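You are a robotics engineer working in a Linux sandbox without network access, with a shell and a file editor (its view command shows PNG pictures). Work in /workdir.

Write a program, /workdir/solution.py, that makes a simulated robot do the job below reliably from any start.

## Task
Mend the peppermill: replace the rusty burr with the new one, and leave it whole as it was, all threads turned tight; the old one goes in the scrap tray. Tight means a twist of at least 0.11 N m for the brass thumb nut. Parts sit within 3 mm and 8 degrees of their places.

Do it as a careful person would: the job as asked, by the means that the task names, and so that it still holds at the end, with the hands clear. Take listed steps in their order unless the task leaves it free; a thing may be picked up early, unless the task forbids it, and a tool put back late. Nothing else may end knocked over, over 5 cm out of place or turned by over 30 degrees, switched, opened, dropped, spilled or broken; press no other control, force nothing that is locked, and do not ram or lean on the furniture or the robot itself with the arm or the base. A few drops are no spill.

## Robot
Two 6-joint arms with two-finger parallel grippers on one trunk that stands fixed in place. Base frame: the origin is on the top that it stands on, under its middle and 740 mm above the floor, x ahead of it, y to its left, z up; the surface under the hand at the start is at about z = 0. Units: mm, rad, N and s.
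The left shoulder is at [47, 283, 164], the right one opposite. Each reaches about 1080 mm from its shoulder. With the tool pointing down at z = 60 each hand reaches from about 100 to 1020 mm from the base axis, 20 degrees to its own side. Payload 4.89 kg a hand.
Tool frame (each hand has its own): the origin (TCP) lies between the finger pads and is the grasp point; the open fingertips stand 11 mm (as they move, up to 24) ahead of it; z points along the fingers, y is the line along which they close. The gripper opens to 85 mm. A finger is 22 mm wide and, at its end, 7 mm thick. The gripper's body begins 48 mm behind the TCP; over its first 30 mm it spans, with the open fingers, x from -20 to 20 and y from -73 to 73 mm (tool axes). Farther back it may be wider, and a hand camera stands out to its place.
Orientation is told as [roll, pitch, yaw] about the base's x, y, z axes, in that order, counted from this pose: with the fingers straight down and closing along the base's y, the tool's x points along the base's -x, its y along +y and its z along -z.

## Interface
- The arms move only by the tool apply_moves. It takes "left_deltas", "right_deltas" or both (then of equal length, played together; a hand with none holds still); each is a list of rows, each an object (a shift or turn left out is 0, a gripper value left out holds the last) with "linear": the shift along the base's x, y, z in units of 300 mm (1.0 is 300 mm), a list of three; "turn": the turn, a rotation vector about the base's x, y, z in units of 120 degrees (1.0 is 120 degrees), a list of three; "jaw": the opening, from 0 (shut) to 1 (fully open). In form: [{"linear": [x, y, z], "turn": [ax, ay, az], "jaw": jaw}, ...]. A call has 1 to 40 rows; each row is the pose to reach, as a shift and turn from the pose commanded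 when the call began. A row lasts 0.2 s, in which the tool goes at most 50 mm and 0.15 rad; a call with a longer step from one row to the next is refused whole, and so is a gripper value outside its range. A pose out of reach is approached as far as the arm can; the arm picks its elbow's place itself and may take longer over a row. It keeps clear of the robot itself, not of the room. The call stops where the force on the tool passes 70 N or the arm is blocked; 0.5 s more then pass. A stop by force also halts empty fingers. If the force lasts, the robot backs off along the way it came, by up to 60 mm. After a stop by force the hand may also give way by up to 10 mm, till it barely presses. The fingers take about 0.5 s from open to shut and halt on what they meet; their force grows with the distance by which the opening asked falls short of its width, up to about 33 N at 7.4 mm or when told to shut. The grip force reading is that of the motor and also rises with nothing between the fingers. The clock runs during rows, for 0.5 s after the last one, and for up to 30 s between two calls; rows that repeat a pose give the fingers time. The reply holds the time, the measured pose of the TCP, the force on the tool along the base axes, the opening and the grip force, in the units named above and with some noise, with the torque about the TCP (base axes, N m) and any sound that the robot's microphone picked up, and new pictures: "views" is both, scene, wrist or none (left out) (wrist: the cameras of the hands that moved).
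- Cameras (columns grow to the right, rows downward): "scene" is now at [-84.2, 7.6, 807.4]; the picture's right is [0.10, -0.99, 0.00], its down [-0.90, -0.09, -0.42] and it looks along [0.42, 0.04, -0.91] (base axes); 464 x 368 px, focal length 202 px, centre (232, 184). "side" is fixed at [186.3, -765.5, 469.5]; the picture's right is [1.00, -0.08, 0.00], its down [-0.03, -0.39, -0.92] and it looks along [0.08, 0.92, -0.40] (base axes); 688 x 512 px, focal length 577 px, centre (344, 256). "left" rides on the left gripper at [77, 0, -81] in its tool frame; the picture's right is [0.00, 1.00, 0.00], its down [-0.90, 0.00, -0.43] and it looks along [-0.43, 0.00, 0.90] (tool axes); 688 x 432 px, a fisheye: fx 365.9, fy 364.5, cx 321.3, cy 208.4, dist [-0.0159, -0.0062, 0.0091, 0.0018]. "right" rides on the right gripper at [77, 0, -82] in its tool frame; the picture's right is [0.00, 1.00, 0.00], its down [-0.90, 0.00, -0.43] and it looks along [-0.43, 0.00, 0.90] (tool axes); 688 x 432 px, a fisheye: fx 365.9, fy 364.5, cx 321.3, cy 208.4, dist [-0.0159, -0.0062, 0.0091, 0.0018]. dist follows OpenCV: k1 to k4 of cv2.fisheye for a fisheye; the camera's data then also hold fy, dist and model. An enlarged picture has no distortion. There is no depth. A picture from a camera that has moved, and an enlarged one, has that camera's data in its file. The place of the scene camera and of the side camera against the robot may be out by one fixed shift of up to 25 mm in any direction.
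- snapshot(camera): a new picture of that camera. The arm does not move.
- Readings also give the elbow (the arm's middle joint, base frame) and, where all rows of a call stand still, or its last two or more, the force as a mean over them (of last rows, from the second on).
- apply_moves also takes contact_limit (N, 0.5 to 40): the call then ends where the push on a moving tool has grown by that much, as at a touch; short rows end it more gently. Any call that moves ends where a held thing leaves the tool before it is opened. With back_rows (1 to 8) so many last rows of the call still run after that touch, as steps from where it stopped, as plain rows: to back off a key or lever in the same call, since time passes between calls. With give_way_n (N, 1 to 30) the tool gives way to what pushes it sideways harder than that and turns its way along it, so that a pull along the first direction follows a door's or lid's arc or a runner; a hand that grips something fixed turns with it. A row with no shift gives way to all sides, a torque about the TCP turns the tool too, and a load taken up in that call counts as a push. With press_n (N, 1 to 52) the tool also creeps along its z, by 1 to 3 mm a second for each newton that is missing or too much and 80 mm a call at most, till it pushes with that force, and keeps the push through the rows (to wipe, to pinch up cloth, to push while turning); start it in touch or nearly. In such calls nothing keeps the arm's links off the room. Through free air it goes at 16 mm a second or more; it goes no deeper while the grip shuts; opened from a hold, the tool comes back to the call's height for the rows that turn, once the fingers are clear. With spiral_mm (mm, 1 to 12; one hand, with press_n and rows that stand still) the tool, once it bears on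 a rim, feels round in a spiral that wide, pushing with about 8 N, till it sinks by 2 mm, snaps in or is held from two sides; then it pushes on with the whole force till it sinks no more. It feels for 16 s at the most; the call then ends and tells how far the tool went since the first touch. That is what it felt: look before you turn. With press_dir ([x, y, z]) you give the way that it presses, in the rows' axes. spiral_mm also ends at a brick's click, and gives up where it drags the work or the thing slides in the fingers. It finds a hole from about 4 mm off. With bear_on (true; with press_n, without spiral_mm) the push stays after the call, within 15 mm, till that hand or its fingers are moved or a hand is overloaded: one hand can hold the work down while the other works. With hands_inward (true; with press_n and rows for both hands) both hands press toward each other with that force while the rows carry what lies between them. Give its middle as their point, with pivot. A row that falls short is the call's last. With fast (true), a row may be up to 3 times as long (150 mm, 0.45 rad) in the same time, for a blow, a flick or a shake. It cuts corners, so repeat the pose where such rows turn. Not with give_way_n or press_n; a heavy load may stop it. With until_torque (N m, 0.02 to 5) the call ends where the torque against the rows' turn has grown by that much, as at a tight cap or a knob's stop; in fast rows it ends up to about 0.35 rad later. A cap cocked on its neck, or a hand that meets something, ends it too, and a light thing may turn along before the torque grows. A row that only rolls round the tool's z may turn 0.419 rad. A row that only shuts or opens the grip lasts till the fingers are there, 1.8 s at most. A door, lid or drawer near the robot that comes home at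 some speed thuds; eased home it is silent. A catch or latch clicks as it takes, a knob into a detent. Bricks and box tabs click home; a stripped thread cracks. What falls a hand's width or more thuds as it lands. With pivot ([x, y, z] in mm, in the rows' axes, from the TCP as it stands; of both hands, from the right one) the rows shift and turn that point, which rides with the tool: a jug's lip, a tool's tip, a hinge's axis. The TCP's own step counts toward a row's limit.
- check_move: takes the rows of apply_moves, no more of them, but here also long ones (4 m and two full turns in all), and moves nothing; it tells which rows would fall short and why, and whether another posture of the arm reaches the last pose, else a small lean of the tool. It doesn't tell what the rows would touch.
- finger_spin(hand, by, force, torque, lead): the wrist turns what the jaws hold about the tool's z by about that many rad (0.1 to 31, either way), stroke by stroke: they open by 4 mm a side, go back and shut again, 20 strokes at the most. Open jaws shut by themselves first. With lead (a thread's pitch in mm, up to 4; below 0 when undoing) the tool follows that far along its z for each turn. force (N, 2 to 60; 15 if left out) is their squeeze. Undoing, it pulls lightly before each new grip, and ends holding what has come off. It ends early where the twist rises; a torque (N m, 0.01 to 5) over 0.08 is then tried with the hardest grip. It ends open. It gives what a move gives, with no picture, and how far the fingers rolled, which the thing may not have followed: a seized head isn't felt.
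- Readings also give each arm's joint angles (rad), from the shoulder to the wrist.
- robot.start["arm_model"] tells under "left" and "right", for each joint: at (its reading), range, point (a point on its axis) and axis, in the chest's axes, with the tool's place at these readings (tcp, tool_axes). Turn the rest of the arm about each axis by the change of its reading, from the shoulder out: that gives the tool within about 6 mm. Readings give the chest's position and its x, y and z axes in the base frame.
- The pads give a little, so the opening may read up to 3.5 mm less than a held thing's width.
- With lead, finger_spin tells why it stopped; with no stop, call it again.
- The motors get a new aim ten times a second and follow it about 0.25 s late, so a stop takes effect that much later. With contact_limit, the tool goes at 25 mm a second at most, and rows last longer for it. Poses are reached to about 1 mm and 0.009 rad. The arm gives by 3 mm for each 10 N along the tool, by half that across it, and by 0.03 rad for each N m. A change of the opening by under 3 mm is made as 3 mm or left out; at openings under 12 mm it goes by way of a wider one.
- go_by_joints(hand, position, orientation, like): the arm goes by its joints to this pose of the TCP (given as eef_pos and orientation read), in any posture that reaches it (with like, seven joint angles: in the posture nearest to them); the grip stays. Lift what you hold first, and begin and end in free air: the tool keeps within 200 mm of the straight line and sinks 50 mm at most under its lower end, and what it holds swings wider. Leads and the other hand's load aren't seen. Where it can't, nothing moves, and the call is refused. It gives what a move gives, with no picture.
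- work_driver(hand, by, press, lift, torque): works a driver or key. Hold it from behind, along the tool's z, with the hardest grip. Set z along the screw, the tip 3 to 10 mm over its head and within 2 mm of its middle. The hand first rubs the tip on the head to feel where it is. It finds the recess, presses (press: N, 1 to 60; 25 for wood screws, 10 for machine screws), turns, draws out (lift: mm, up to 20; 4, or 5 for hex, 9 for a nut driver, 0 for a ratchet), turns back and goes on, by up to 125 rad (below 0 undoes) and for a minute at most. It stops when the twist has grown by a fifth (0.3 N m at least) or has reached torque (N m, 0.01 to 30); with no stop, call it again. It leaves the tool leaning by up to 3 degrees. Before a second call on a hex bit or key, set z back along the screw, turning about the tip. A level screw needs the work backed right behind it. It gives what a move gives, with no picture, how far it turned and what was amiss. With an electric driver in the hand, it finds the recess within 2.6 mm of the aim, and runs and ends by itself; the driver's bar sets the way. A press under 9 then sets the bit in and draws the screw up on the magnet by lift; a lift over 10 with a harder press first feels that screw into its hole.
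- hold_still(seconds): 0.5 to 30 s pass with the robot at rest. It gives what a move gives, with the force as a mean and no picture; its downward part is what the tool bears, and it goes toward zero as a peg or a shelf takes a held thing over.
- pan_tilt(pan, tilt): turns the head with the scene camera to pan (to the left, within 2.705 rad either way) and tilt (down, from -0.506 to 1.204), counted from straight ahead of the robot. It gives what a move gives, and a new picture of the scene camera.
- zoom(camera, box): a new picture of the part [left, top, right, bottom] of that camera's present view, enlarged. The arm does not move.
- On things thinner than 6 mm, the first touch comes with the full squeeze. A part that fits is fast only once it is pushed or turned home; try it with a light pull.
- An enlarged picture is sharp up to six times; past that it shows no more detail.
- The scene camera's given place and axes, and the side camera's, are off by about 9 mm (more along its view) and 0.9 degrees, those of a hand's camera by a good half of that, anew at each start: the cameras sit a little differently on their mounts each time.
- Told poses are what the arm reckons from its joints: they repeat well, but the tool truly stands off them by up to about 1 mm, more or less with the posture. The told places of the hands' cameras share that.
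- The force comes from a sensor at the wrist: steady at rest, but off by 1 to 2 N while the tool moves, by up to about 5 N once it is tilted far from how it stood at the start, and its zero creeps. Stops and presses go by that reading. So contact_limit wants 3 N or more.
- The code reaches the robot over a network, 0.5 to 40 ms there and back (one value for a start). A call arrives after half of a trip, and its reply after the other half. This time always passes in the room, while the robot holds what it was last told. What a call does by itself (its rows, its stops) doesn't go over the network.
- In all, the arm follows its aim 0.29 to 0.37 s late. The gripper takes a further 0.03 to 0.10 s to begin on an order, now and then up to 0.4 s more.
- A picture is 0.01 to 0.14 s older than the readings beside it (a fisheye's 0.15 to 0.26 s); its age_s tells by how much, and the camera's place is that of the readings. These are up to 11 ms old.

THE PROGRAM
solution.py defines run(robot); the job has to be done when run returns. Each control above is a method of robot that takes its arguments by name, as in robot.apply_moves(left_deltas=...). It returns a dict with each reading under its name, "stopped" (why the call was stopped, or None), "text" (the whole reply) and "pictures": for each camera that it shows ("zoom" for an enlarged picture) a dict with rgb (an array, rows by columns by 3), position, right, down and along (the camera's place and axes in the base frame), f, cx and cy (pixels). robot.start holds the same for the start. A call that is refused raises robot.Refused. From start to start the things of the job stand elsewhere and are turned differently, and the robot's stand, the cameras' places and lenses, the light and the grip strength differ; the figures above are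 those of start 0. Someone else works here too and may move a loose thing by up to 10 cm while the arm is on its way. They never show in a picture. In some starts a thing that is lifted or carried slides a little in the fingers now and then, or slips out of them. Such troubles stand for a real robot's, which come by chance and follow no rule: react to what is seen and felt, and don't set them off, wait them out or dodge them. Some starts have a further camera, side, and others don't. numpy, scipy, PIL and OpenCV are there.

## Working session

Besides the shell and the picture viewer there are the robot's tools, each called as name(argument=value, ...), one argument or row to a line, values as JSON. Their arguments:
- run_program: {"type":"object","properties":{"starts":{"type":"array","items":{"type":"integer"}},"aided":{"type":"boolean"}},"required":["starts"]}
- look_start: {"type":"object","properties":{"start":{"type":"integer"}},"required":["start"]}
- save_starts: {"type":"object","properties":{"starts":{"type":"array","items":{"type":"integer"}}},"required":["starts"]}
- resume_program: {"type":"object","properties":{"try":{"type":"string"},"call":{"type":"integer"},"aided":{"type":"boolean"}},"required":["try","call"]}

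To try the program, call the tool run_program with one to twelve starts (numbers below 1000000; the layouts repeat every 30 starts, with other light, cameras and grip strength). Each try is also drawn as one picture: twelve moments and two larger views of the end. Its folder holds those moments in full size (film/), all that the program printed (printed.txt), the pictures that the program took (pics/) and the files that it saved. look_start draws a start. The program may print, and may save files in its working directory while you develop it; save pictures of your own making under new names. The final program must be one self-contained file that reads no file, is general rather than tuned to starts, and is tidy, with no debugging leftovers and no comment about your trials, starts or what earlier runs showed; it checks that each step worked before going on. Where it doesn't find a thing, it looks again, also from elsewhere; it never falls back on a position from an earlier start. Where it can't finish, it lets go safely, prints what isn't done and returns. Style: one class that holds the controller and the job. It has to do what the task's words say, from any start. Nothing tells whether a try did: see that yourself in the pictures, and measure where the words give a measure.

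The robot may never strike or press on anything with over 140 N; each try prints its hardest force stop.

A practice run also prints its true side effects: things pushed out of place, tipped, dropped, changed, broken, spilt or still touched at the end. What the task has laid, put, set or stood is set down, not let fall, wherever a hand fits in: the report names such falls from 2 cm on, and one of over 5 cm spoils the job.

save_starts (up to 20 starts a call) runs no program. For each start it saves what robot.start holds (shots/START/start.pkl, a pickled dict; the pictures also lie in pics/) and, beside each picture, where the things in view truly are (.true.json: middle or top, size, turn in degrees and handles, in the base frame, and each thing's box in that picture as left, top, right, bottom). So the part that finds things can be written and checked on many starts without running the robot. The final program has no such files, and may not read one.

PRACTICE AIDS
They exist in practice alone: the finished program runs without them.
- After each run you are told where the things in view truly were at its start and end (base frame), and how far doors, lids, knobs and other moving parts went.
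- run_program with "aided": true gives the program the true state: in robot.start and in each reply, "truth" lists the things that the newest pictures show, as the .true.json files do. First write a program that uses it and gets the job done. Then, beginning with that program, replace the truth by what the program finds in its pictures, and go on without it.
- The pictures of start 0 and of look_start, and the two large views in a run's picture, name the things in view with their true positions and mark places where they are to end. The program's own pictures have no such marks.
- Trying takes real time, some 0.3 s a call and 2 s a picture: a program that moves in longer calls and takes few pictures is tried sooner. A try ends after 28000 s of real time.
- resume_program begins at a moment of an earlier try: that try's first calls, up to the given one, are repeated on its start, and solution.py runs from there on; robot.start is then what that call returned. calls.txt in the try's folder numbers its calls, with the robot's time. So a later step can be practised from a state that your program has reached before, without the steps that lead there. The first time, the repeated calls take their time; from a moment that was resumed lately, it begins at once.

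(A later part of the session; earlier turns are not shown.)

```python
        return values, min(on_edge[sources == index].sum() / max((sources == index).sum(), 40)
                           for index in range(len(pictures)))

    def refine(self, picture, name, pose, about, spread, start=None):
        """The pose of one thing, moved in the frame about, and how well it fits."""
        def scene(values):
            return self.mount, {name: about @ frame(*values) @ inv(about) @ pose}

        values = np.zeros(6)
        if start is not None:
            local = inv(about) @ start @ about
            values = np.r_[local[:3, 3], Rotation.from_matrix(local[:3, :3]).as_euler("ZYX")]
        values, quality = self.adjust([picture], scene, np.array(spread, float), values)
        return scene(values)[1][name], quality

    # Finding things

    def on_shaft(self, name):
        foot = (inv(self.things[MILL]) @ self.things[name])[:3, 3]
        return name in self.resting() and norm(foot[:2]) < 7 and foot[2] > 55

    def whole_mill(self):
        return {name: pose for name, pose in self.resting().items()
                if name == MILL or name in SEAT and self.on_shaft(name)}

    def shift_mill(self, motion):
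        self.things.update({name: motion @ pose for name, pose in self.whole_mill().items()})

    def take_overview(self, x):
        pictures = []
        for y in (-250, 0, 230):
            self.travel(frame(x, y, SURVEY))
            pictures.append(self.snapshot())
        ground = grid(np.arange(100, 450, 10), np.arange(-400, 400, 10), [0])
        self.table_colour = np.median(sample(pictures[1]["image"], self.project(pictures[1], ground)), axis=0)
        return pictures

    def find_tray(self, name, pictures):
        """A patch of the tray's colour and size, seen from as nearly above as may be."""
        xs, ys = np.arange(0, 640, 2), np.arange(-620, 620, 2)
        best = 30
        for picture in pictures:
            mask = self.colour_matches(name, picture, grid(xs, ys, [TRAY_RIM[name] * 0.8]))
            mask = cv2.morphologyEx(mask.reshape(len(xs), -1).astype(np.uint8), cv2.MORPH_OPEN, np.ones((3, 3)))
            for contour in cv2.findContours(mask, cv2.RETR_EXTERNAL, cv2.CHAIN_APPROX_SIMPLE)[0]:
                corners = cv2.boxPoints(cv2.minAreaRect(contour))[:, ::-1] * 2 + [xs[0], ys[0]]
                short, long = sorted(np.diff(corners[:3], axis=0), key=norm)
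                middle = corners.mean(0)
                error = abs(norm(short) - 109) + abs(norm(long) - 129) + norm(middle - picture["camera"][:2, 3]) / 40
                if error < best:
                    best, self.things[name] = error, frame(*middle, 0, np.arctan2(short[1], short[0]))
        return best < 30

    def find_leaflet(self, pictures):
        trials = frame(*grid(np.arange(280, 620, 8), span(300, 8), [0], span(0.3, 0.05)).T)
        for blur in (6, 2):
            scores = sum(self.agreement(picture, OUTLINE[LEAFLET][::2], trials, blur) for picture in pictures)
            self.things[LEAFLET] = trials[scores.argmax()]
            trials = self.things[LEAFLET] @ frame(*grid(span(16, 2), span(16, 2), [0], span(0.06, 0.01)).T)

    def find_mill(self, pictures):
        """Looks closely where two views agree on brass at the mill's height, till the mill is seen there."""
        xs, ys = np.arange(100, 600, 4), np.arange(-400, 400, 4)
        cells = grid(xs, ys, [110])
        brass = [cv2.GaussianBlur(self.colour_matches(HOPPER, picture, cells).reshape(len(xs), -1).astype(np.float32),
                                  (0, 0), 5).ravel() for picture in pictures]
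        evidence = np.sort(brass, axis=0)[-2] * ~within(place(inv(self.things[LEAFLET]), cells * [1, 1, 0]),
                                                        SOLIDS[LEAFLET], 40)
        stack = {name: frame(z=pose[2, 3]) for name, pose in self.whole_mill().items()}
        self.things = {name: pose for name, pose in self.things.items() if name not in stack}
        for _ in range(3):
            spot = frame(*cells[evidence.argmax(), :2])
            evidence[norm(cells[:, :2] - spot[:2, 3], axis=1) < 50] = 0
            self.travel(frame(*spot[:2, 3], 290, neutral_yaw(spot)))
            picture = self.zoom(MILL, spot, 45)
            poses = {name: spot @ seat for name, seat in stack.items()}
            for shifts, blur in ((grid(span(27, 3), span(27, 3), [0], np.arange(0, 6.28, 0.12)), 2.5),
                                 (grid(span(4, 1), span(4, 1), span(16, 4), span(0.08, 0.04)), 1)):
                motion = self.sweep(picture, poses, poses[MILL], shifts, blur)
                poses = {name: motion @ pose for name, pose in poses.items()}
            if self.refine(picture, MILL, poses[MILL], poses[MILL], (2, 2, 5, 0.05, 0.01, 0.01))[1] > 0.35:
                spot = at_height(poses[MILL], 0)
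                break
        else:
            spot = None
        self.things.update({name: (frame() if spot is None else spot) @ seat for name, seat in stack.items()})
        return spot is not None

    def survey(self):
        """Finds the mill, the trays and the leaflet, from further places if need be."""
        pictures = []
        for x in (230, 360, 170):
            latest = self.take_overview(x)
            pictures += latest
            self.find_leaflet(latest)
            self.find_tray(SPARES, pictures)
            if self.find_tray(SCRAP, pictures) and self.find_mill(latest):
                self.overview = pictures
                return
        raise RuntimeError("the mill or the scrap tray was not found")

    def calibrate(self):
        """Learns how the camera sits on the hand from five views of the mill; tells if they agree."""
        mill, pictures, equations, offsets = self.things[MILL], [], [], []
        for side, z, turn in ((70, 280, 0), (-70, 280, 0), (0, 200, 0), (0, 200, 2), (0, 200, -2)):
            goal = frame(*mill[:2, 3], z, neutral_yaw(mill) + turn) @ frame(y=side)
            (self.travel if side else self.move)(goal)
            picture = self.zoom(MILL, raised(mill, 20), 15)
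            shifts = grid(span(21, 1.5), span(21, 1.5), span(16, 4))
            motion = self.sweep(picture, self.whole_mill(), mill, shifts, 1)
            pictures.append(picture)
            equations.append(np.c_[-(picture["camera"] @ self.mount)[:3, :3], np.eye(3)[:, :2]])
            offsets.append(motion[:3, 3])
        guess = np.linalg.lstsq(np.vstack(equations), np.concatenate(offsets), rcond=None)[0]
        old_mount, start = self.mount, self.whole_mill()

        def scene(values):
            motion = frame(*values[6:8]) @ mill @ frame(yaw=values[8]) @ inv(mill)
            poses = {name: motion @ pose for name, pose in start.items()}
            for name, (x, y, yaw) in ((HOPPER, values[9:12]), (CRANK, values[12:15])):
                poses[name] = poses[name] @ frame(x, y, 0, yaw)
            return old_mount @ frame(*values[:6]), poses

        spread = np.array([8, 8, 8, 0.01, 0.01, 0.01, 20, 20, 0.1, 0.3, 0.3, 0.02, 0.3, 0.3, 0.02])
        values = np.r_[guess[:3], 0, 0, 0, guess[3:], np.zeros(7)]
        for reaches in ((3, 2, 1.5), (1.2, 0.8, 0.5, 0.4)):
            self.mount = scene(values)[0]
            values, quality = self.adjust(pictures, scene, spread, values, reaches)
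        self.mount, poses = scene(values) if quality > 0.4 else (old_mount, start)
        self.things.update(poses)
        return quality > 0.4

    def see_mill(self):
        """Measures the mill from where the hand is, and returns the picture."""
        mill = self.things[MILL]
        picture = self.zoom(MILL, raised(mill, 20), 12)
        for reach, turn, step in ((4, 0.04, 1), (30, 0.4, 2)):
            shifts = grid(span(reach, step), span(reach, step), [0], span(turn, 0.02 * step))
            motion = self.sweep(picture, self.whole_mill(), mill, shifts, 0.7 * step)
            pose, quality = self.refine(picture, MILL, mill, mill, (reach, reach, 0.2, turn, 1e-5, 1e-5), motion)
            if quality > 0.45:
                self.shift_mill(pose @ inv(mill))
                return picture
        if not any(self.find_mill(self.take_overview(x)) for x in (230, 360)):
            raise RuntimeError("the mill was not found again")
        raise InterruptedError("the mill had moved")

    def is_part(self, name, picture, pose, quality):
        face = place(pose, FACE[name][:, :3])
        return quality > 0.42 and self.colour_matches(name, picture, face).mean() > 0.4

    def see_on_shaft(self, name, picture):
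        """Looks for a part at any height on the shaft."""
        mill = self.things[MILL]
        yaws = span(np.pi / 2 if name == HOPPER else 0.06, 0.06) if name in (CRANK, HOPPER) else [0]
        pitches = [-0.08, -0.04, 0] if name == CRANK else [0]
        seat = raised(mill, SEAT[name])
        for heights in (np.arange(0, 8), np.arange(8, STUD_TOP - SEAT[name] + 2)):
            motion = self.sweep(picture, {name: seat}, seat, grid([0], [0], heights, yaws, pitches), 0.6)
            pose = motion @ seat
            pose, quality = self.refine(picture, name, pose, pose, (0.4, 0.4, 1, 0.05, 0.04, 0.02))
            if self.is_part(name, picture, pose, quality):
                self.things[name] = pose
                self.lost.pop(name, None)
                return True
        return False

    def see_resting(self, name, pose, reach):
        """Looks for a part within so many mm of this pose; returns its pose, or None."""
        picture = self.zoom(name, pose, reach + 3)
        yaws = span(min(reach / 50, 0.25), 0.04) if name in (CRANK, HOPPER) else [0]
        shifts = grid(span(reach, 1), span(reach, 1), [0], yaws)
        pose = self.sweep(picture, {name: pose}, pose, shifts, 0.7) @ pose
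        pose, quality = self.refine(picture, name, pose, pose, (2, 2, 0.4, 0.05, 0.002, 0.002))
        return pose if self.is_part(name, picture, pose, quality) else None

    def measure_grip(self, slide=14):
        """Measures how the held part sits between the fingers."""
        name = self.held
        picture = self.zoom(name, self.hand @ self.grip, 4 + slide / 2)
        hand = picture["hand"]
        pose, pads = hand @ self.grip, hand @ frame(z=-12)
        yaws = span(0.12, 0.04) if name in (CRANK, HOPPER) else [0]
        searches = [(grid(span(1, 0.5), [0], span(1.5, 0.5)), 0.3, 0.55),
                    (grid(span(4, 1), [0], np.arange(-slide, 6), yaws, span(0.25, 0.05)), 0.7, 0.42)]
        for shifts, blur, needed in searches:
            motion = self.sweep(picture, {name: pose}, pads, shifts, blur)
            found, quality = self.refine(picture, name, pose, pads, (0.7, 0.3, 5, 0.05, 0.04, 0.005), motion)
            if quality > needed:
                self.grip = inv(hand) @ found
                return True
        return False

    def floor_at(self, points):
        """The height of what a part would stand on at these places."""
        z = np.zeros(len(points))
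        for name, floor in TRAY_FLOOR.items():
            if name in self.things:
                z[within(place(inv(self.things[name]), points), [box(-55, 55, -65, 65, -99, 999)], 0)] = floor
        z[within(place(inv(self.things[MILL]), points), [block(43, -99, 999)], 0)] = SEAT[HOPPER]
        return z

    def scan(self, name, middle):
        """Looks from above for a part anywhere around this place."""
        self.travel(frame(*middle, 290, neutral_yaw(frame(*middle))))
        picture = self.snapshot()
        cells = grid(span(170, 2.5), span(170, 2.5), [0]) + [*middle, 0]
        cells[:, 2] = self.floor_at(cells)
        busy = cv2.GaussianBlur(norm(cv2.morphologyEx(picture["image"], cv2.MORPH_GRADIENT, np.ones((3, 3))), axis=2), (0, 0), 5)
        cells = cells[sample(busy, self.project(picture, cells + [0, 0, HEIGHT[name] * 0.7])) > 0.12]
        for other, pose in self.resting().items():
            cells = cells[~within(place(inv(pose), cells + [0, 0, 4]), SOLIDS[other], 2)]
        yaws = {CRANK: np.arange(0, 6.28, 0.13), HOPPER: np.arange(0, 3.14, 0.26)}.get(name, [0])
        trials = (frame(*cells.T)[:, None] @ frame(yaw=yaws)).reshape(-1, 4, 4)
        if not len(trials):
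            return False
        outline = OUTLINE[name][OUTLINE[name][:, 6] != BOTTOM]
        scores = self.agreement(picture, outline[::len(outline) // 60], trials, 1.2)
        for _ in range(4):
            guess = trials[scores.argmax()]
            scores[norm((trials - guess)[:, :2, 3], axis=1) < 20] = -1
            pose = self.see_resting(name, guess, 8)
            if pose is not None:
                self.things[name] = pose
                del self.lost[name]
                return True
        return False

    def search(self, name):
        """Finds a lost part: on the mill, around the place where it was last, or anywhere on the table."""
        last = self.lost[name][:2, 3]
        self.jaws(85)
        if norm(last - self.things[MILL][:2, 3]) < 60:
            self.travel(at_height(self.things[MILL], CARRY))
            if self.see_on_shaft(name, self.see_mill()):
                return
        places = sorted(grid([190, 390], [-330, -110, 110, 330]), key=lambda middle: norm(middle - last))
        for middle in [np.maximum(last, [170, -500])] + places:
            if self.scan(name, middle):
                return
        raise RuntimeError(f"the {name} was not found")

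    # Handling the parts

    @staticmethod
    def opening(name):
        return 85 if name == HOPPER else WIDTH[name] + 17

    @staticmethod
    def grasp_on(name, lean):
        """The hand's pose in the frame of an upright part."""
        pinch = TIPS_ABOVE_FOOT[name] + 5.5 * np.cos(lean) + 11 * abs(np.sin(lean))
        return frame(z=pinch, pitch=lean) @ frame(z=TIPS - 5.5)

    def plan_grasp(self, name):
        """The hand's pose in the part's frame: upright if the arm can, else leaning."""
        pose, on_shaft = self.things[name], self.on_shaft(name)
        if name in (CRANK, HOPPER):
            turns = [0, np.pi] + ([] if name == CRANK else [1.57, -1.57, 0.8, -0.8, 2.4, -2.4])
        else:
            turns = np.array([0, 1, -1, 2, -2, 3, -3, 4, -4, 5, -5, 6]) * np.pi / 6
            turns += (heading(self.things[MILL]) if on_shaft else neutral_yaw(pose) + 0.5) - heading(pose)
        level = frame(*pose[:3, 3], heading(pose))
        options = [level @ frame(yaw=turn) @ self.grasp_on(name, lean)
                   for lean in (0, 0.2, 0.35, 0.5, -0.2, -0.35) for turn in turns]
        hand = self.choose(options, self.opening(name), self.whole_mill() if on_shaft else [name])
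        if hand is None:
            raise RuntimeError(f"the hand cannot get at the {name}")
        return inv(level) @ hand

    def locate(self, name, reach):
        """Measures a part that should be close to its known place."""
        pose = self.things[name]
        if self.on_shaft(name):
            found = self.see_on_shaft(name, self.see_mill())
        else:
            self.things[name] = self.see_resting(name, pose, reach)
            found = self.things[name] is not None
        if not found:
            self.things[name] = self.lost[name] = pose
            raise InterruptedError(f"the {name} is not where it was")
        pose = self.things[name]
        return frame(*pose[:3, 3], heading(pose))

    def pick(self, name):
        grasp, on_shaft = self.plan_grasp(name), self.on_shaft(name)
        pose = self.things[name]
        hover = CARRY - 20 if on_shaft else pose[2, 3] + HEIGHT[name] + TIPS + 14
        self.jaws(self.opening(name))
        self.travel(at_height(frame(*pose[:3, 3], heading(pose)) @ grasp, hover))
        hand = self.locate(name, 12) @ grasp
        self.move(at_height(hand, hover))
        if self.feel(hand, step=5, force=5):
            self.move(at_height(self.aim, hover))
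            raise InterruptedError(f"the hand met something on its way to the {name}")
        self.settle(hand, 0.5)
        if not on_shaft:
            hand = self.locate(name, 3) @ grasp
            if norm((self.hand - hand)[:3, 3]) > 1:
                self.feel(hand)
        self.close_on(name, self.things[name])
        self.move(raised(self.aim, 75 if on_shaft else 40), step=12)

    def close_on(self, name, pose):
        self.jaws(0)
        if abs(self.gap - WIDTH[name]) > 3.5:
            self.jaws(self.opening(name))
            self.lost[name] = pose
            raise InterruptedError(f"the fingers missed the {name}")
        self.held, self.grip = name, inv(self.hand) @ pose
        self.grip[1, 3] -= (self.grip @ [0, 0, 8, 1])[1]

    def let_go(self):
        """Opens the fingers, which rest the part where it is."""
        name, self.held = self.held, None
        self.things[name] = self.hand @ self.grip
        self.jaws(self.opening(name))

    def holding_at(self, target):
        """The hand's pose that puts the held part at the target; a round part may be turned."""
        grip = self.grip
        if self.held not in (CRANK, HOPPER):
            grip = grip @ frame(yaw=-heading(grip))
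        return target @ inv(grip)

    def set_down(self, targets):
        """Stands the held part at the first of these poses that the hand can get to."""
        name = self.held
        for target in targets:
            if self.choose([self.holding_at(target)], self.opening(name), [SCRAP] * (name == OLD_BURR)) is not None:
                break
        else:
            raise RuntimeError(f"the hand cannot get to a place for the {name}")
        self.travel(raised(self.holding_at(target), 50))
        measured = self.measure_grip()
        hand = self.holding_at(target)
        if measured:
            self.move(raised(hand, 8))
        self.feel(raised(hand, -4), step=2, force=3)
        self.let_go()
        self.things[name] = frame(*self.things[name][:2, 3], target[2, 3], heading(self.things[name]))
        self.move(raised(self.aim, HEIGHT[name] + 12), step=15)
        self.locate(name, 6)

    def park(self, name):
        """Stands the held part on a free spot of the table, near the mill."""
        cells = grid(np.arange(110, 520, 10), np.arange(-420, 330, 10), [2])
        room = np.full(len(cells), 120.0)
        for other, pose in self.resting().items():
            extra = 25 if other == MILL else 0
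            for margin in range(150, -10, -5):
                near = within(place(inv(pose), cells), SOLIDS[other], margin)
                room[near] = np.minimum(room[near], margin - extra)
        for middle, radius in ROBOT_FEET:
            room = np.minimum(room, norm(cells[:, :2] - middle, axis=1) - radius + 80)
        bare = np.zeros(len(cells), bool)
        for picture in self.overview:
            pixels = self.project(picture, cells)
            shade = sample(picture["image"], pixels) - self.table_colour
            bare |= self.in_frame(picture, pixels) & (np.ptp(shade, axis=1) < 0.25) & (shade[:, 1] > -0.7)
        merit = 8 * np.minimum(room, 85) - norm(cells[:, :2] - self.things[MILL][:2, 3], axis=1) - 1000 * ~bare
        middle = -30 if name == CRANK else 0
        yaw = heading(self.things[MILL])
        self.set_down([frame(*cells[index, :2], 0, yaw + turn) @ frame(x=-middle)
                       for index in np.argsort(-merit)[:60:6] for turn in (0, -0.8, 0.8)])

    def scrap(self, name):
        """Stands the held part in the scrap tray."""
        for _ in range(3):
            before = self.things[SCRAP]
            self.travel(frame(max(before[0, 3] + 25, 230), before[1, 3] - 20, 280, neutral_yaw(before)))
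            if not self.find_tray(SCRAP, [self.snapshot()]) and not self.find_tray(SCRAP, self.take_overview(230)):
                raise RuntimeError("the scrap tray was not found again")
            if norm((self.things[SCRAP] - before)[:2, 3]) < 20:
                break
        x, y = self.things[SCRAP][:2, 3]
        self.set_down([frame(x + dx, y, TRAY_FLOOR[SCRAP], yaw) for dx in (0, 12, 24) for yaw in (1.8, 2.35, 1.05, 3, 0)])

    def foot_height(self):
        return (inv(self.things[MILL]) @ self.hand @ self.grip)[2, 3]

    def fit(self, name):
        """Lowers the held part over the shaft, and lets go only once it is down."""
        seat = NUT_LOOSE if name == NUT else SEAT[name]
        turns = {CRANK: [0], HOPPER: [0, np.pi]}.get(name, [0, -0.8, 0.8, -1.6, 1.6])
        for turn in turns:
            hand = self.holding_at(self.things[MILL] @ frame(z=seat, yaw=turn))
            if self.choose([hand], self.opening(name), self.whole_mill()) is not None:
                break
        else:
            self.park(name)
            raise InterruptedError(f"the {name} has to be gripped anew")

        def target(z):
            return self.holding_at(self.things[MILL] @ frame(z=z, yaw=turn))

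        self.travel(at_height(target(seat) @ frame(x=45, y=45 * (name == CRANK)), CARRY))
        self.see_mill()
        measured = self.measure_grip()
        if measured:
            self.move(at_height(target(seat), CARRY), target(STUD_TOP + 10), step=20)
        if not measured or not self.measure_grip():
            self.park(name)
            raise InterruptedError(f"the {name} sits askew in the fingers")
        self.move(target(STUD_TOP + 4))
        self.settle(target(STUD_TOP + 4))
        self.feel(target(seat - 1.5), step=3, force=3.5)
        for _ in range(3):
            if self.foot_height() < seat + 1.5:
                break
            self.command([{}] * 5, self.aim, press_n=6, spiral_mm=3, press_dir=[0, 0, -1])
            self.measure_grip(slide=4)
        self.measure_grip(slide=4)
        if self.foot_height() > seat + 2:
            self.move(raised(self.aim, STUD_TOP + 25 - self.foot_height()), step=10)
            raise InterruptedError(f"the {name} did not go down on the shaft")
        lowest = place(self.hand, fill(fingers(self.gap)))[:, 2].min()
        if lowest < RING_TOP + 0.7:
            self.move(raised(self.aim, RING_TOP + 1 - lowest))
        self.let_go()
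        self.move(at_height(self.aim, CARRY - 20), step=20)
        self.locate(name, 0)

    def is_parked(self, name):
        return self.things[name][2, 3] < 15

    def is_scrapped(self, name):
        middle = place(inv(self.things[SCRAP]) @ self.things[name], np.array([0, 0, HEIGHT[name] / 2]))
        return within(middle, [box(-45, 45, -55, 55, 0, 25)], 0).all()

    def is_fitted(self, name):
        seat = NUT_LOOSE if name == NUT else SEAT[name]
        return self.on_shaft(name) and (self.things[name] - self.things[MILL])[2, 3] < seat + 2

    def bring(self, name, deliver, has_arrived):
        """Takes a part from wherever it is to where it belongs."""
        for _ in range(10):
            try:
                if name in self.lost:
                    self.search(name)
                if self.held != name:
                    if has_arrived(name):
                        return
                    self.pick(name)
                deliver(name)
            except InterruptedError as setback:
                print(f"{setback}; trying again")
        raise RuntimeError(f"the {name} could not be brought to its place")

    # The thumb nut

    def grip_nut(self, foot, turn):
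        """Shuts the fingers on the nut, with the wrist turned so far from its middle."""
        mill = self.things[MILL]
        hand = frame(*mill[:2, 3], mill[2, 3] + foot + TIPS + 2.5, neutral_yaw(mill) + turn)
        self.jaws(WIDTH[NUT] + 12)
        if norm((self.aim - hand)[:3, 3]) > 5:
            self.move(at_height(hand, CARRY - 20))
            self.move(raised(hand, 25))
            if self.feel(hand, step=4):
                self.move(at_height(self.aim, CARRY - 20))
                raise InterruptedError("the hand met something on its way to the nut")
        else:
            back = neutral_yaw(mill) + wrap(heading(self.aim) - neutral_yaw(mill))
            self.twist(neutral_yaw(mill) + turn - back)
            self.move(hand)
        self.settle(hand, 0.6)
        self.rest()
        unloaded = self.state["right_mean force"][2], self.state["right_moment"][2]
        self.jaws(0)
        if abs(self.gap - WIDTH[NUT]) > 3:
            raise InterruptedError("the fingers missed the nut")
        return unloaded

    def measure_nut(self):
        """Looks at the nut from above; returns its foot's height on the shaft, or None if it is not there."""
        self.jaws(self.opening(NUT))
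        self.travel(at_height(self.things[MILL], CARRY - 20))
        if not self.see_on_shaft(NUT, self.see_mill()):
            self.lost[NUT] = self.things[NUT]
            return None
        return (self.things[NUT] - self.things[MILL])[2, 3]

    def nut_comes_off(self, unloaded):
        """Pulls lightly on the gripped nut."""
        start = self.aim
        for lift in (2, 4):
            self.follow(np.array([raised(start, lift)] * 4))
            if self.state["right_mean force"][2] - unloaded < -3:
                self.follow(np.array([start]))
                return False
        return True

    def unscrew(self):
        """Undoes the nut stroke by stroke, and ends holding it."""
        for _ in range(4):
            try:
                foot = self.measure_nut()
                if foot is None:
                    return
                for _ in range(10):
                    unloaded, _ = self.grip_nut(min(foot, NUT_LOOSE), -STROKE / 2)
                    self.twist(STROKE, PITCH)
                    foot += PITCH * STROKE / (2 * np.pi)
                    if foot > NUT_LOOSE - 0.8 and self.nut_comes_off(unloaded):
                        self.held, self.grip = NUT, frame(z=-TIPS - 2.5)
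                        self.move(raised(self.aim, 30), step=10)
                        return
            except InterruptedError as setback:
                print(f"{setback}; trying again")
                if NUT in self.lost:
                    return
        raise RuntimeError("the nut did not come off")

    def torque_up(self, foot):
        """Turns the nut on in small steps; returns the most twist felt."""
        _, unloaded = self.grip_nut(foot, 0.5)
        most = 0
        for _ in range(14):
            self.twist(-0.05, rate=0.025)
            most = max(most, self.state["right_moment"][2] - unloaded)
            if most >= TIGHT_AIM:
                break
        return most

    def run_down(self, foot):
        """Screws the nut down till it resists, slowly over the last turns."""
        for _ in range(10):
            self.grip_nut(max(foot, SEAT[NUT]), STROKE / 2)
            rate = 0.4 if foot > SEAT[NUT] + 2 else 0.08
            for _ in range(2):
                if self.twist(-STROKE / 2, -PITCH / 2, rate, until_torque=0.08):
                    return
            foot -= PITCH * STROKE / (2 * np.pi)

    def tighten(self):
        """Ends only when the nut is both seen to be down and felt to be tight."""
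        twist = 0
        for _ in range(6):
            try:
                self.bring(NUT, self.fit, self.is_fitted)
                foot = self.measure_nut()
                if foot is None:
                    continue
                if foot < SEAT[NUT] + 1 and twist >= TIGHT_ENOUGH:
                    return
                self.run_down(foot)
                twist = self.torque_up(SEAT[NUT])
            except InterruptedError as setback:
                print(f"{setback}; trying again")
        raise RuntimeError("the nut did not come tight")

    # The job

    def get_ready(self):
        """Lifts the left arm out of the way, finds the things and calibrates the camera."""
        shift = LEFT_REST - self.state["left_eef_pos"]
        shares = np.linspace(0, 1, int(norm(shift) / 40) + 2)[1:]
        self.state = self.robot.apply_moves(left_deltas=[{"linear": list(shift * share / 300)} for share in shares])
        self.move(at_height(self.aim, SURVEY))
        self.things = {MILL: frame(), **{name: frame(z=SEAT[name]) for name in (OLD_BURR, HOPPER, CRANK, NUT)}}
        for _ in range(3):
            self.survey()
            if self.calibrate():
                break
        else:
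            raise RuntimeError("the mill was not seen clearly")
        self.find_tray(SPARES, self.overview)
        self.things[NEW_BURR] = raised(self.things.get(SPARES, self.things[MILL]), TRAY_FLOOR[SPARES])
        if SPARES not in self.things:
            self.lost[NEW_BURR] = self.things[NEW_BURR]

    def withdraw(self):
        """Puts down what the hand still holds, and lifts the open hand clear."""
        if self.held:
            self.park(self.held)
        self.jaws(self.gap + 17)
        self.move(at_height(self.aim, max(self.aim[2, 3], 330)))

    def run(self):
        steps = [("find the things", self.get_ready),
                 ("undo the thumb nut", self.unscrew)]
        steps += [(f"take off the {name}", lambda name=name: self.bring(name, self.park, self.is_parked))
                  for name in (NUT, CRANK, HOPPER)]
        steps += [("scrap the rusty burr", lambda: self.bring(OLD_BURR, self.scrap, self.is_scrapped))]
        steps += [(f"fit the {name}", lambda name=name: self.bring(name, self.fit, self.is_fitted))
                  for name in (NEW_BURR, HOPPER, CRANK, NUT)]
        steps += [("tighten the thumb nut", self.tighten)]
        troubles = (RuntimeError, InterruptedError, self.robot.Refused)
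        for index, (_, step) in enumerate(steps):
            try:
                step()
            except troubles as reason:
                print(f"Stopped: {reason}. Not done: {', '.join(label for label, _ in steps[index:])}.")
                break
        else:
            print("The mill is mended.")
        try:
            self.withdraw()
        except troubles as reason:
            print(f"The hand is not clear: {reason}.")


def run(robot):
    MillMender(robot).run()
```

```text
New file created successfully at /workdir/main.py
```

```bash
cd /workdir && ls && wc -l main.py && sed -n 1,330p main.py
```

```text
aided.py
aided2.py
aided3.py
base.py
dims.pkl
ds.py
e1.py
e2.py
e3.py
e4.py
e5.py
e6.py
e7.py
fit.py
main.py
model.py
mont.py
pics
runs
shots
solution.py
start0
t1.py
t2.py
t3.py
t4.py
tab.py
v
1096 main.py
"""Mend the peppermill with the right arm and its wrist camera.

Things are found by fitting their outlines to pictures. Poses are 4x4 matrices in the base frame
(mm, rad). A part's origin is the middle of its foot; the crank's arm points along its -x. The hand's
frame is the base frame's when the fingers point down: z runs to the wrist, the camera is at -x.

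A setback that another attempt may cure raises InterruptedError; RuntimeError ends the job.
"""
import cv2
import numpy as np
from numpy.linalg import inv, norm
from scipy.spatial.transform import Rotation

MILL, NUT, CRANK, HOPPER = "mill body", "thumb nut", "crank", "hopper"
OLD_BURR, NEW_BURR = "rusty burr", "new burr"
SCRAP, SPARES, LEAFLET = "scrap tray", "spares tray", "leaflet"

# Per part: width in the jaws, height, foot's height on the mill, fingertips' height above the foot.
WIDTH = {NUT: 24.5, CRANK: 20, HOPPER: 58, OLD_BURR: 31.5, NEW_BURR: 31.5}
HEIGHT = {NUT: 19, CRANK: 30, HOPPER: 48, OLD_BURR: 27, NEW_BURR: 27}
SEAT = {NUT: 127, CRANK: 115, HOPPER: 65, OLD_BURR: 65, NEW_BURR: 65}
TIPS_ABOVE_FOOT = {NUT: 3.2, CRANK: 3.2, HOPPER: 18, OLD_BURR: 6.5, NEW_BURR: 5}
RING_TOP, STUD_TOP, NUT_LOOSE, PITCH = 70.5, 137, 133, 1.0
TRAY_FLOOR = {SCRAP: 4, SPARES: 5}
TRAY_RIM = {SCRAP: 22, SPARES: 12}
TIGHT_AIM, TIGHT_ENOUGH = 0.22, 0.15  # N m; the job asks for 0.11

ARM_AXIS, WRIST_OFFSET = np.array([60.0, -420.0]), 127
ROBOT_FEET = (((60, -420), 290), ((60, 380), 260), ((0, 0), 150))  # places, room to leave round them
LEFT_REST = np.array([470, 290, 580])
TIPS = 23.8  # how far the fingertips reach beyond the TCP at most
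CARRY, SURVEY = 220, 400
STROKE = 5.7

# An outline point counts always, or only as the silhouette of a top or a bottom face.
ALWAYS, TOP, BOTTOM = 0, -1, 1


def frame(x=0.0, y=0.0, z=0.0, yaw=0.0, pitch=0.0, roll=0.0):
    """A pose, or an array of them if the arguments are arrays."""
    values = np.stack(np.broadcast_arrays(x, y, z, yaw, pitch, roll), -1).astype(float)
    flat = values.reshape(-1, 6)
    poses = np.tile(np.eye(4), (len(flat), 1, 1))
    poses[:, :3, :3] = Rotation.from_euler("ZYX", flat[:, 3:]).as_matrix()
    poses[:, :3, 3] = flat[:, :3]
    return poses.reshape(values.shape[:-1] + (4, 4))


def place(pose, points):
    return points @ np.swapaxes(pose[..., :3, :3], -1, -2) + pose[..., None, :3, 3]


def raised(pose, by):
    return frame(z=by) @ pose


def at_height(pose, z):
    return raised(pose, z - pose[2, 3])


def heading(pose):
    return np.arctan2(-pose[0, 1], pose[1, 1])


def wrap(angle):
    return (angle + np.pi) % (2 * np.pi) - np.pi


def span(reach, step):
    count = round(reach / step)
    return np.arange(-count, count + 1) * step


def grid(*axes):
    return np.stack(np.meshgrid(*axes, indexing="ij"), -1).reshape(-1, len(axes))


def neutral_yaw(pose):
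    """The hand's yaw at this place when the wrist is in the middle of its range."""
    dx, dy = pose[:2, 3] - ARM_AXIS
    return np.arctan2(dy, dx) - np.arcsin(min(1, WRIST_OFFSET / np.hypot(dx, dy)))


def path(start, goal, step=40):
    """Poses from start to goal, turning the way that the wrist allows."""
    ends = []
    for pose in (start, goal):
        yaw, pitch, roll = Rotation.from_matrix(pose[:3, :3]).as_euler("ZYX")
        middle = neutral_yaw(pose)
        ends.append(np.r_[pose[:3, 3], middle + wrap(yaw - middle), pitch, roll])
    change = ends[1] - ends[0]
    count = int(np.ceil(max(norm(change[:3]) / step, abs(change[3:]).sum() / 0.13, 1)))
    return frame(*np.linspace(*ends, count + 1)[1:].T)


def circle(radius, z, count, kind=ALWAYS, x=0):
    """Outline points, each a place, a tangent and a kind."""
    angle = (np.arange(count) + 0.5) * 2 * np.pi / count
    c, s, ones = np.cos(angle), np.sin(angle), np.ones(count)
    return np.c_[x + radius * c, radius * s, z * ones, -s, c, 0 * ones, kind * ones]


def line(start, end, count, kind=ALWAYS):
    along = np.subtract(end, start)
    points = start + np.outer((np.arange(count) + 0.5) / count, along)
    return np.c_[points, np.tile([*along / norm(along), kind], (count, 1))]


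def strip(x0, x1, half, z, count, kind=ALWAYS):
    return np.r_[line((x0, -half, z), (x1, -half, z), count, kind),
                 line((x1, half, z), (x0, half, z), count, kind)]


def square(half, z, count, kind=ALWAYS):
    return np.r_[strip(-half, half, half, z, count, kind),
                 line((half, -half, z), (half, half, z), count, kind),
                 line((-half, half, z), (-half, -half, z), count, kind)]


def box(x0, x1, y0, y1, z0, z1):
    return "box", x0, x1, y0, y1, z0, z1


def block(half, z0, z1):
    return box(-half, half, -half, half, z0, z1)


def cone(r0, r1, z0, z1, x=0):
    return "cone", r0, r1, x, 0, z0, z1


def tray(name):
    rim = TRAY_RIM[name]
    return [box(-55, -50, -65, 65, 0, rim), box(50, 55, -65, 65, 0, rim),
            box(-55, 55, -65, -60, 0, rim), box(-55, 55, 60, 65, 0, rim)]


def fingers(gap):
    half = gap / 2
    return [box(-11, 11, half, half + 8, -TIPS, 14), box(-11, 11, -half - 8, -half, -TIPS, 14),
            box(-17, 17, half + 2, half + 30, 10, 48), box(-17, 17, -half - 30, -half - 2, 10, 48)]


def within(points, solids, margin):
    """Which points lie in the solids, these grown by the margin."""
    x, y, z = np.moveaxis(points, -1, 0)
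    hit = np.zeros(x.shape, bool)
    for kind, a, b, c, d, z0, z1 in solids:
        if kind == "box":
            across = (x > a - margin) & (x < b + margin) & (y > c - margin) & (y < d + margin)
        else:
            across = np.hypot(x - c, y - d) < a + (b - a) * np.clip((z - z0) / (z1 - z0), 0, 1) + margin
        hit |= across & (z > z0 - margin) & (z < z1 + margin)
    return hit


def fill(boxes):
    """Points spread through the boxes, a finger's thickness or so apart."""
    return np.vstack([grid(*(np.linspace(low, high, int((high - low) / 12) + 2)
                             for low, high in zip(solid[1::2], solid[2::2]))) for solid in boxes])


def sample(image, pixels):
    flat = pixels.reshape(-1, 2).astype(np.float32)
    rows = np.resize(flat, (len(flat) // 1024 + 1, 1024, 2))
    values = cv2.remap(image, rows, None, cv2.INTER_LINEAR, borderMode=cv2.BORDER_REPLICATE)
    return values.reshape(-1, *image.shape[2:])[:len(flat)].reshape(pixels.shape[:-1] + image.shape[2:])


BURR_OUTLINE = np.r_[circle(5.22, 27, 32), circle(8.99, 27, 40), circle(15.2, 0, 36, BOTTOM)]
OUTLINE = {
    MILL: np.r_[square(43, 63.6, 20, TOP), square(43.25, 62.4, 20, BOTTOM), square(49.8, 8.2, 14, TOP),
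                square(50.3, 0.5, 14, BOTTOM), circle(26.6, RING_TOP, 48), circle(31.1, RING_TOP, 48, TOP)],
    HOPPER: np.r_[circle(28.86, 48, 64), circle(26.28, 48, 64), circle(25.5, 0, 36, BOTTOM),
                  strip(11, 25, 4.1, 47.1, 10), strip(-25, -11, 4.1, 47.1, 10),
                  circle(5.6, 47.9, 16), circle(9.57, 47.9, 24, TOP)],
    NUT: np.r_[circle(7.97, 19, 40), circle(12.58, 15.14, 48), circle(12.35, 0, 48, BOTTOM)],
    CRANK: np.r_[square(9.82, 12, 10, TOP), square(9.71, 0.2, 10, BOTTOM), square(3.73, 12, 5),
                 strip(-56, -12, 6, 9.6, 20, TOP), strip(-56, -12, 6, 6.5, 20, BOTTOM),
                 circle(10.84, 27.76, 36, TOP, -60.1), circle(10.95, 16.45, 36, BOTTOM, -60.1)],
    OLD_BURR: BURR_OUTLINE,
    NEW_BURR: BURR_OUTLINE,
    LEAFLET: np.r_[line((0, -210, 1), (0, 210, 1), 40), line((0, 210, 1), (138, 210, 264), 30),
                   line((0, -210, 1), (138, -210, 264), 30)],
}
BURR_SOLIDS = [cone(15.5, 15.5, 0, 13), cone(15.5, 9, 13, 27)]
SOLIDS = {
    MILL: [block(50, 0, 8), block(38, 8, 62), block(43, 61.5, 64), cone(5, 5, 64, 127), cone(3, 3, 127, STUD_TOP)],
    HOPPER: [cone(25.5, 26.5, 0, 24), cone(26.5, 29, 24, 47.4)],
    NUT: [cone(12.4, 12.4, 0, 15), cone(12.4, 8, 15, 19)],
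    CRANK: [block(10, 0, 12), box(-66, -10, -6, 6, 6.3, 10), cone(11, 11, 15.8, 28.2, -60)],
    OLD_BURR: BURR_SOLIDS,
    NEW_BURR: BURR_SOLIDS,
    SCRAP: tray(SCRAP),
    SPARES: tray(SPARES),
    LEAFLET: [box(max(z / 2 - 2, 0), 195, -210, 210, z, z + 38) for z in range(0, 265, 38)],
}
GRIPPER_BODY = [box(-20, 20, -73, 73, 48, 78), box(-45, 45, -45, 45, 78, 140), box(-100, -45, -30, 30, 60, 110)]

# Points on a part's top face, and the bounds of its red and blue against the table's (log ratios to green).
FACE = {NUT: circle(4, 19, 12), HOPPER: circle(27.6, 48, 24), CRANK: circle(7, 12, 12),
        OLD_BURR: circle(7.1, 27, 12), NEW_BURR: circle(7.1, 27, 12)}
BRASS = (-0.15, 0.45), (-3, -0.35)
COLOUR = {NUT: BRASS, HOPPER: BRASS, CRANK: ((-0.5, 0.05), (0, 0.7)),
          OLD_BURR: ((0.08, 0.6), (-0.5, 0.15)), NEW_BURR: ((-0.4, 0.05), (-0.05, 0.5)),
          SCRAP: ((0.65, 3), (-1, 0.5)), SPARES: ((-1, -0.32), (0.28, 1))}


class MillMender:
    def __init__(self, robot):
        self.robot = robot
        self.state = robot.start
        self.aim = self.hand
        self.lens = self.view(robot.start["pictures"]["right"])
        self.camera_on_hand = inv(self.hand) @ self.lens["camera"]
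        self.mount = np.eye(4)
        self.table_colour = None
        self.overview = []
        self.things = {}
        self.lost = {}
        self.held = None
        self.grip = None

    # The arm

    @property
    def hand(self):
        return frame(*self.state["right_eef_pos"], *self.state["right_orientation"][::-1])

    @property
    def gap(self):
        return self.state["right_finger_gap"]

    def rows(self, poses):
        turns = Rotation.from_matrix(poses[:, :3, :3] @ self.aim[:3, :3].T).as_rotvec()
        return [{"linear": list((pose[:3, 3] - self.aim[:3, 3]) / 300), "turn": list(turn / np.radians(120))}
                for pose, turn in zip(poses, turns)]

    def command(self, rows, goal, **options):
        """Plays the rows, and returns why they were stopped, if they were."""
        self.state = self.robot.apply_moves(right_deltas=rows, **options)
        stopped = self.state["stopped"]
        self.aim = self.hand if stopped or "press_n" in options else goal
        self.check_grip("left the tool" in (stopped or ""))
        return stopped

    def rest(self):
        self.state = self.robot.hold_still(seconds=0.6)
        self.check_grip(False)

    def check_grip(self, gone):
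        if self.held and (gone or self.gap < 0.6 * WIDTH[self.held]):
            name, self.held = self.held, None
            self.lost[name] = self.hand @ self.grip
            raise InterruptedError(f"the {name} slipped out of the fingers")

    def follow(self, poses, **options):
        for first in range(0, len(poses), 22):
            part = poses[first:first + 22]
            if self.command(self.rows(part), part[-1], **options):
                return True
        return False

    def move(self, *goals, step=40):
        """Goes through free air by way of the goals."""
        legs = zip((self.aim,) + goals, goals)
        if self.follow(np.concatenate([path(start, goal, step) for start, goal in legs])):
            raise InterruptedError("the arm was stopped on its way")
        for _ in range(2):
            if norm((self.hand - goals[-1])[:3, 3]) < 3 and norm((self.hand - goals[-1])[:3, :3]) < 0.05:
                return
            self.aim = self.hand
            self.follow(path(self.aim, goals[-1], 10), contact_limit=10)
        self.aim = self.hand
        raise InterruptedError("the arm fell short")

    def feel(self, goal, step=3, force=4):
        """Goes slowly, and tells whether a touch ended the move."""
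        return self.follow(path(self.aim, goal, step), contact_limit=force)

    def settle(self, goal, tolerance=0.35):
        """Comes at the goal anew from above till the hand stands right over it."""
        for _ in range(5):
            if norm((self.hand - goal)[:2, 3]) < tolerance:
                return
            self.follow(np.array([raised(goal, 3), goal]))

    def jaws(self, gap):
        self.command([{"jaw": min(gap / 85, 1)}], self.aim)

    def twist(self, angle, rise=0.0, rate=0.4, **options):
        """Rolls the upright hand about its own axis."""
        shares = np.linspace(0, 1, int(np.ceil(abs(angle) / rate)) + 1)[1:]
        rows = [{"linear": [0, 0, rise * share / 300], "turn": [0, 0, angle * share / np.radians(120)]}
                for share in shares]
        return self.command(rows, self.aim @ frame(z=rise, yaw=angle), **options)

    def is_clear(self, poses, gap, margin, ignore=()):
        """Whether the hand, with what it holds, keeps off the known things at these poses."""
        points = fill(fingers(gap) + GRIPPER_BODY)
        if self.held:
            points = np.r_[points, place(self.grip, OUTLINE[self.held][::3, :3])]
        points = place(poses, points).reshape(-1, 3)
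        return not any(within(place(inv(pose), points), SOLIDS[name], margin).any()
                       for name, pose in self.resting().items() if name not in ignore)

    def route(self, goal):
        """Up, across at the lowest height that is clear, and down."""
        for z in (CARRY, 280, 340, SURVEY):
            up, over = at_height(self.aim, max(z, self.aim[2, 3])), at_height(goal, max(z, goal[2, 3]))
            if self.is_clear(path(up, over, 20), 85, 12):
                break
        return up, over, goal

    def travel(self, goal):
        self.move(*self.route(goal))

    def can_reach(self, goal):
        up, over, _ = self.route(goal)
        across = path(up, over, 300)
        poses = np.concatenate([[up], across[::-4][::-1], path(over, goal, 50)])
        return "every row" in self.robot.check_move(right_deltas=self.rows(poses))["text"]

    def choose(self, options, gap, ignore=()):
        """The first of these hand poses that can be lowered into, or None."""
        for margin in (10, 3):
            for hand in options:
                if abs(wrap(heading(hand) - neutral_yaw(hand))) > 2.9:
                    continue
                descent = frame(z=np.arange(0, 200, 15)) @ hand
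```

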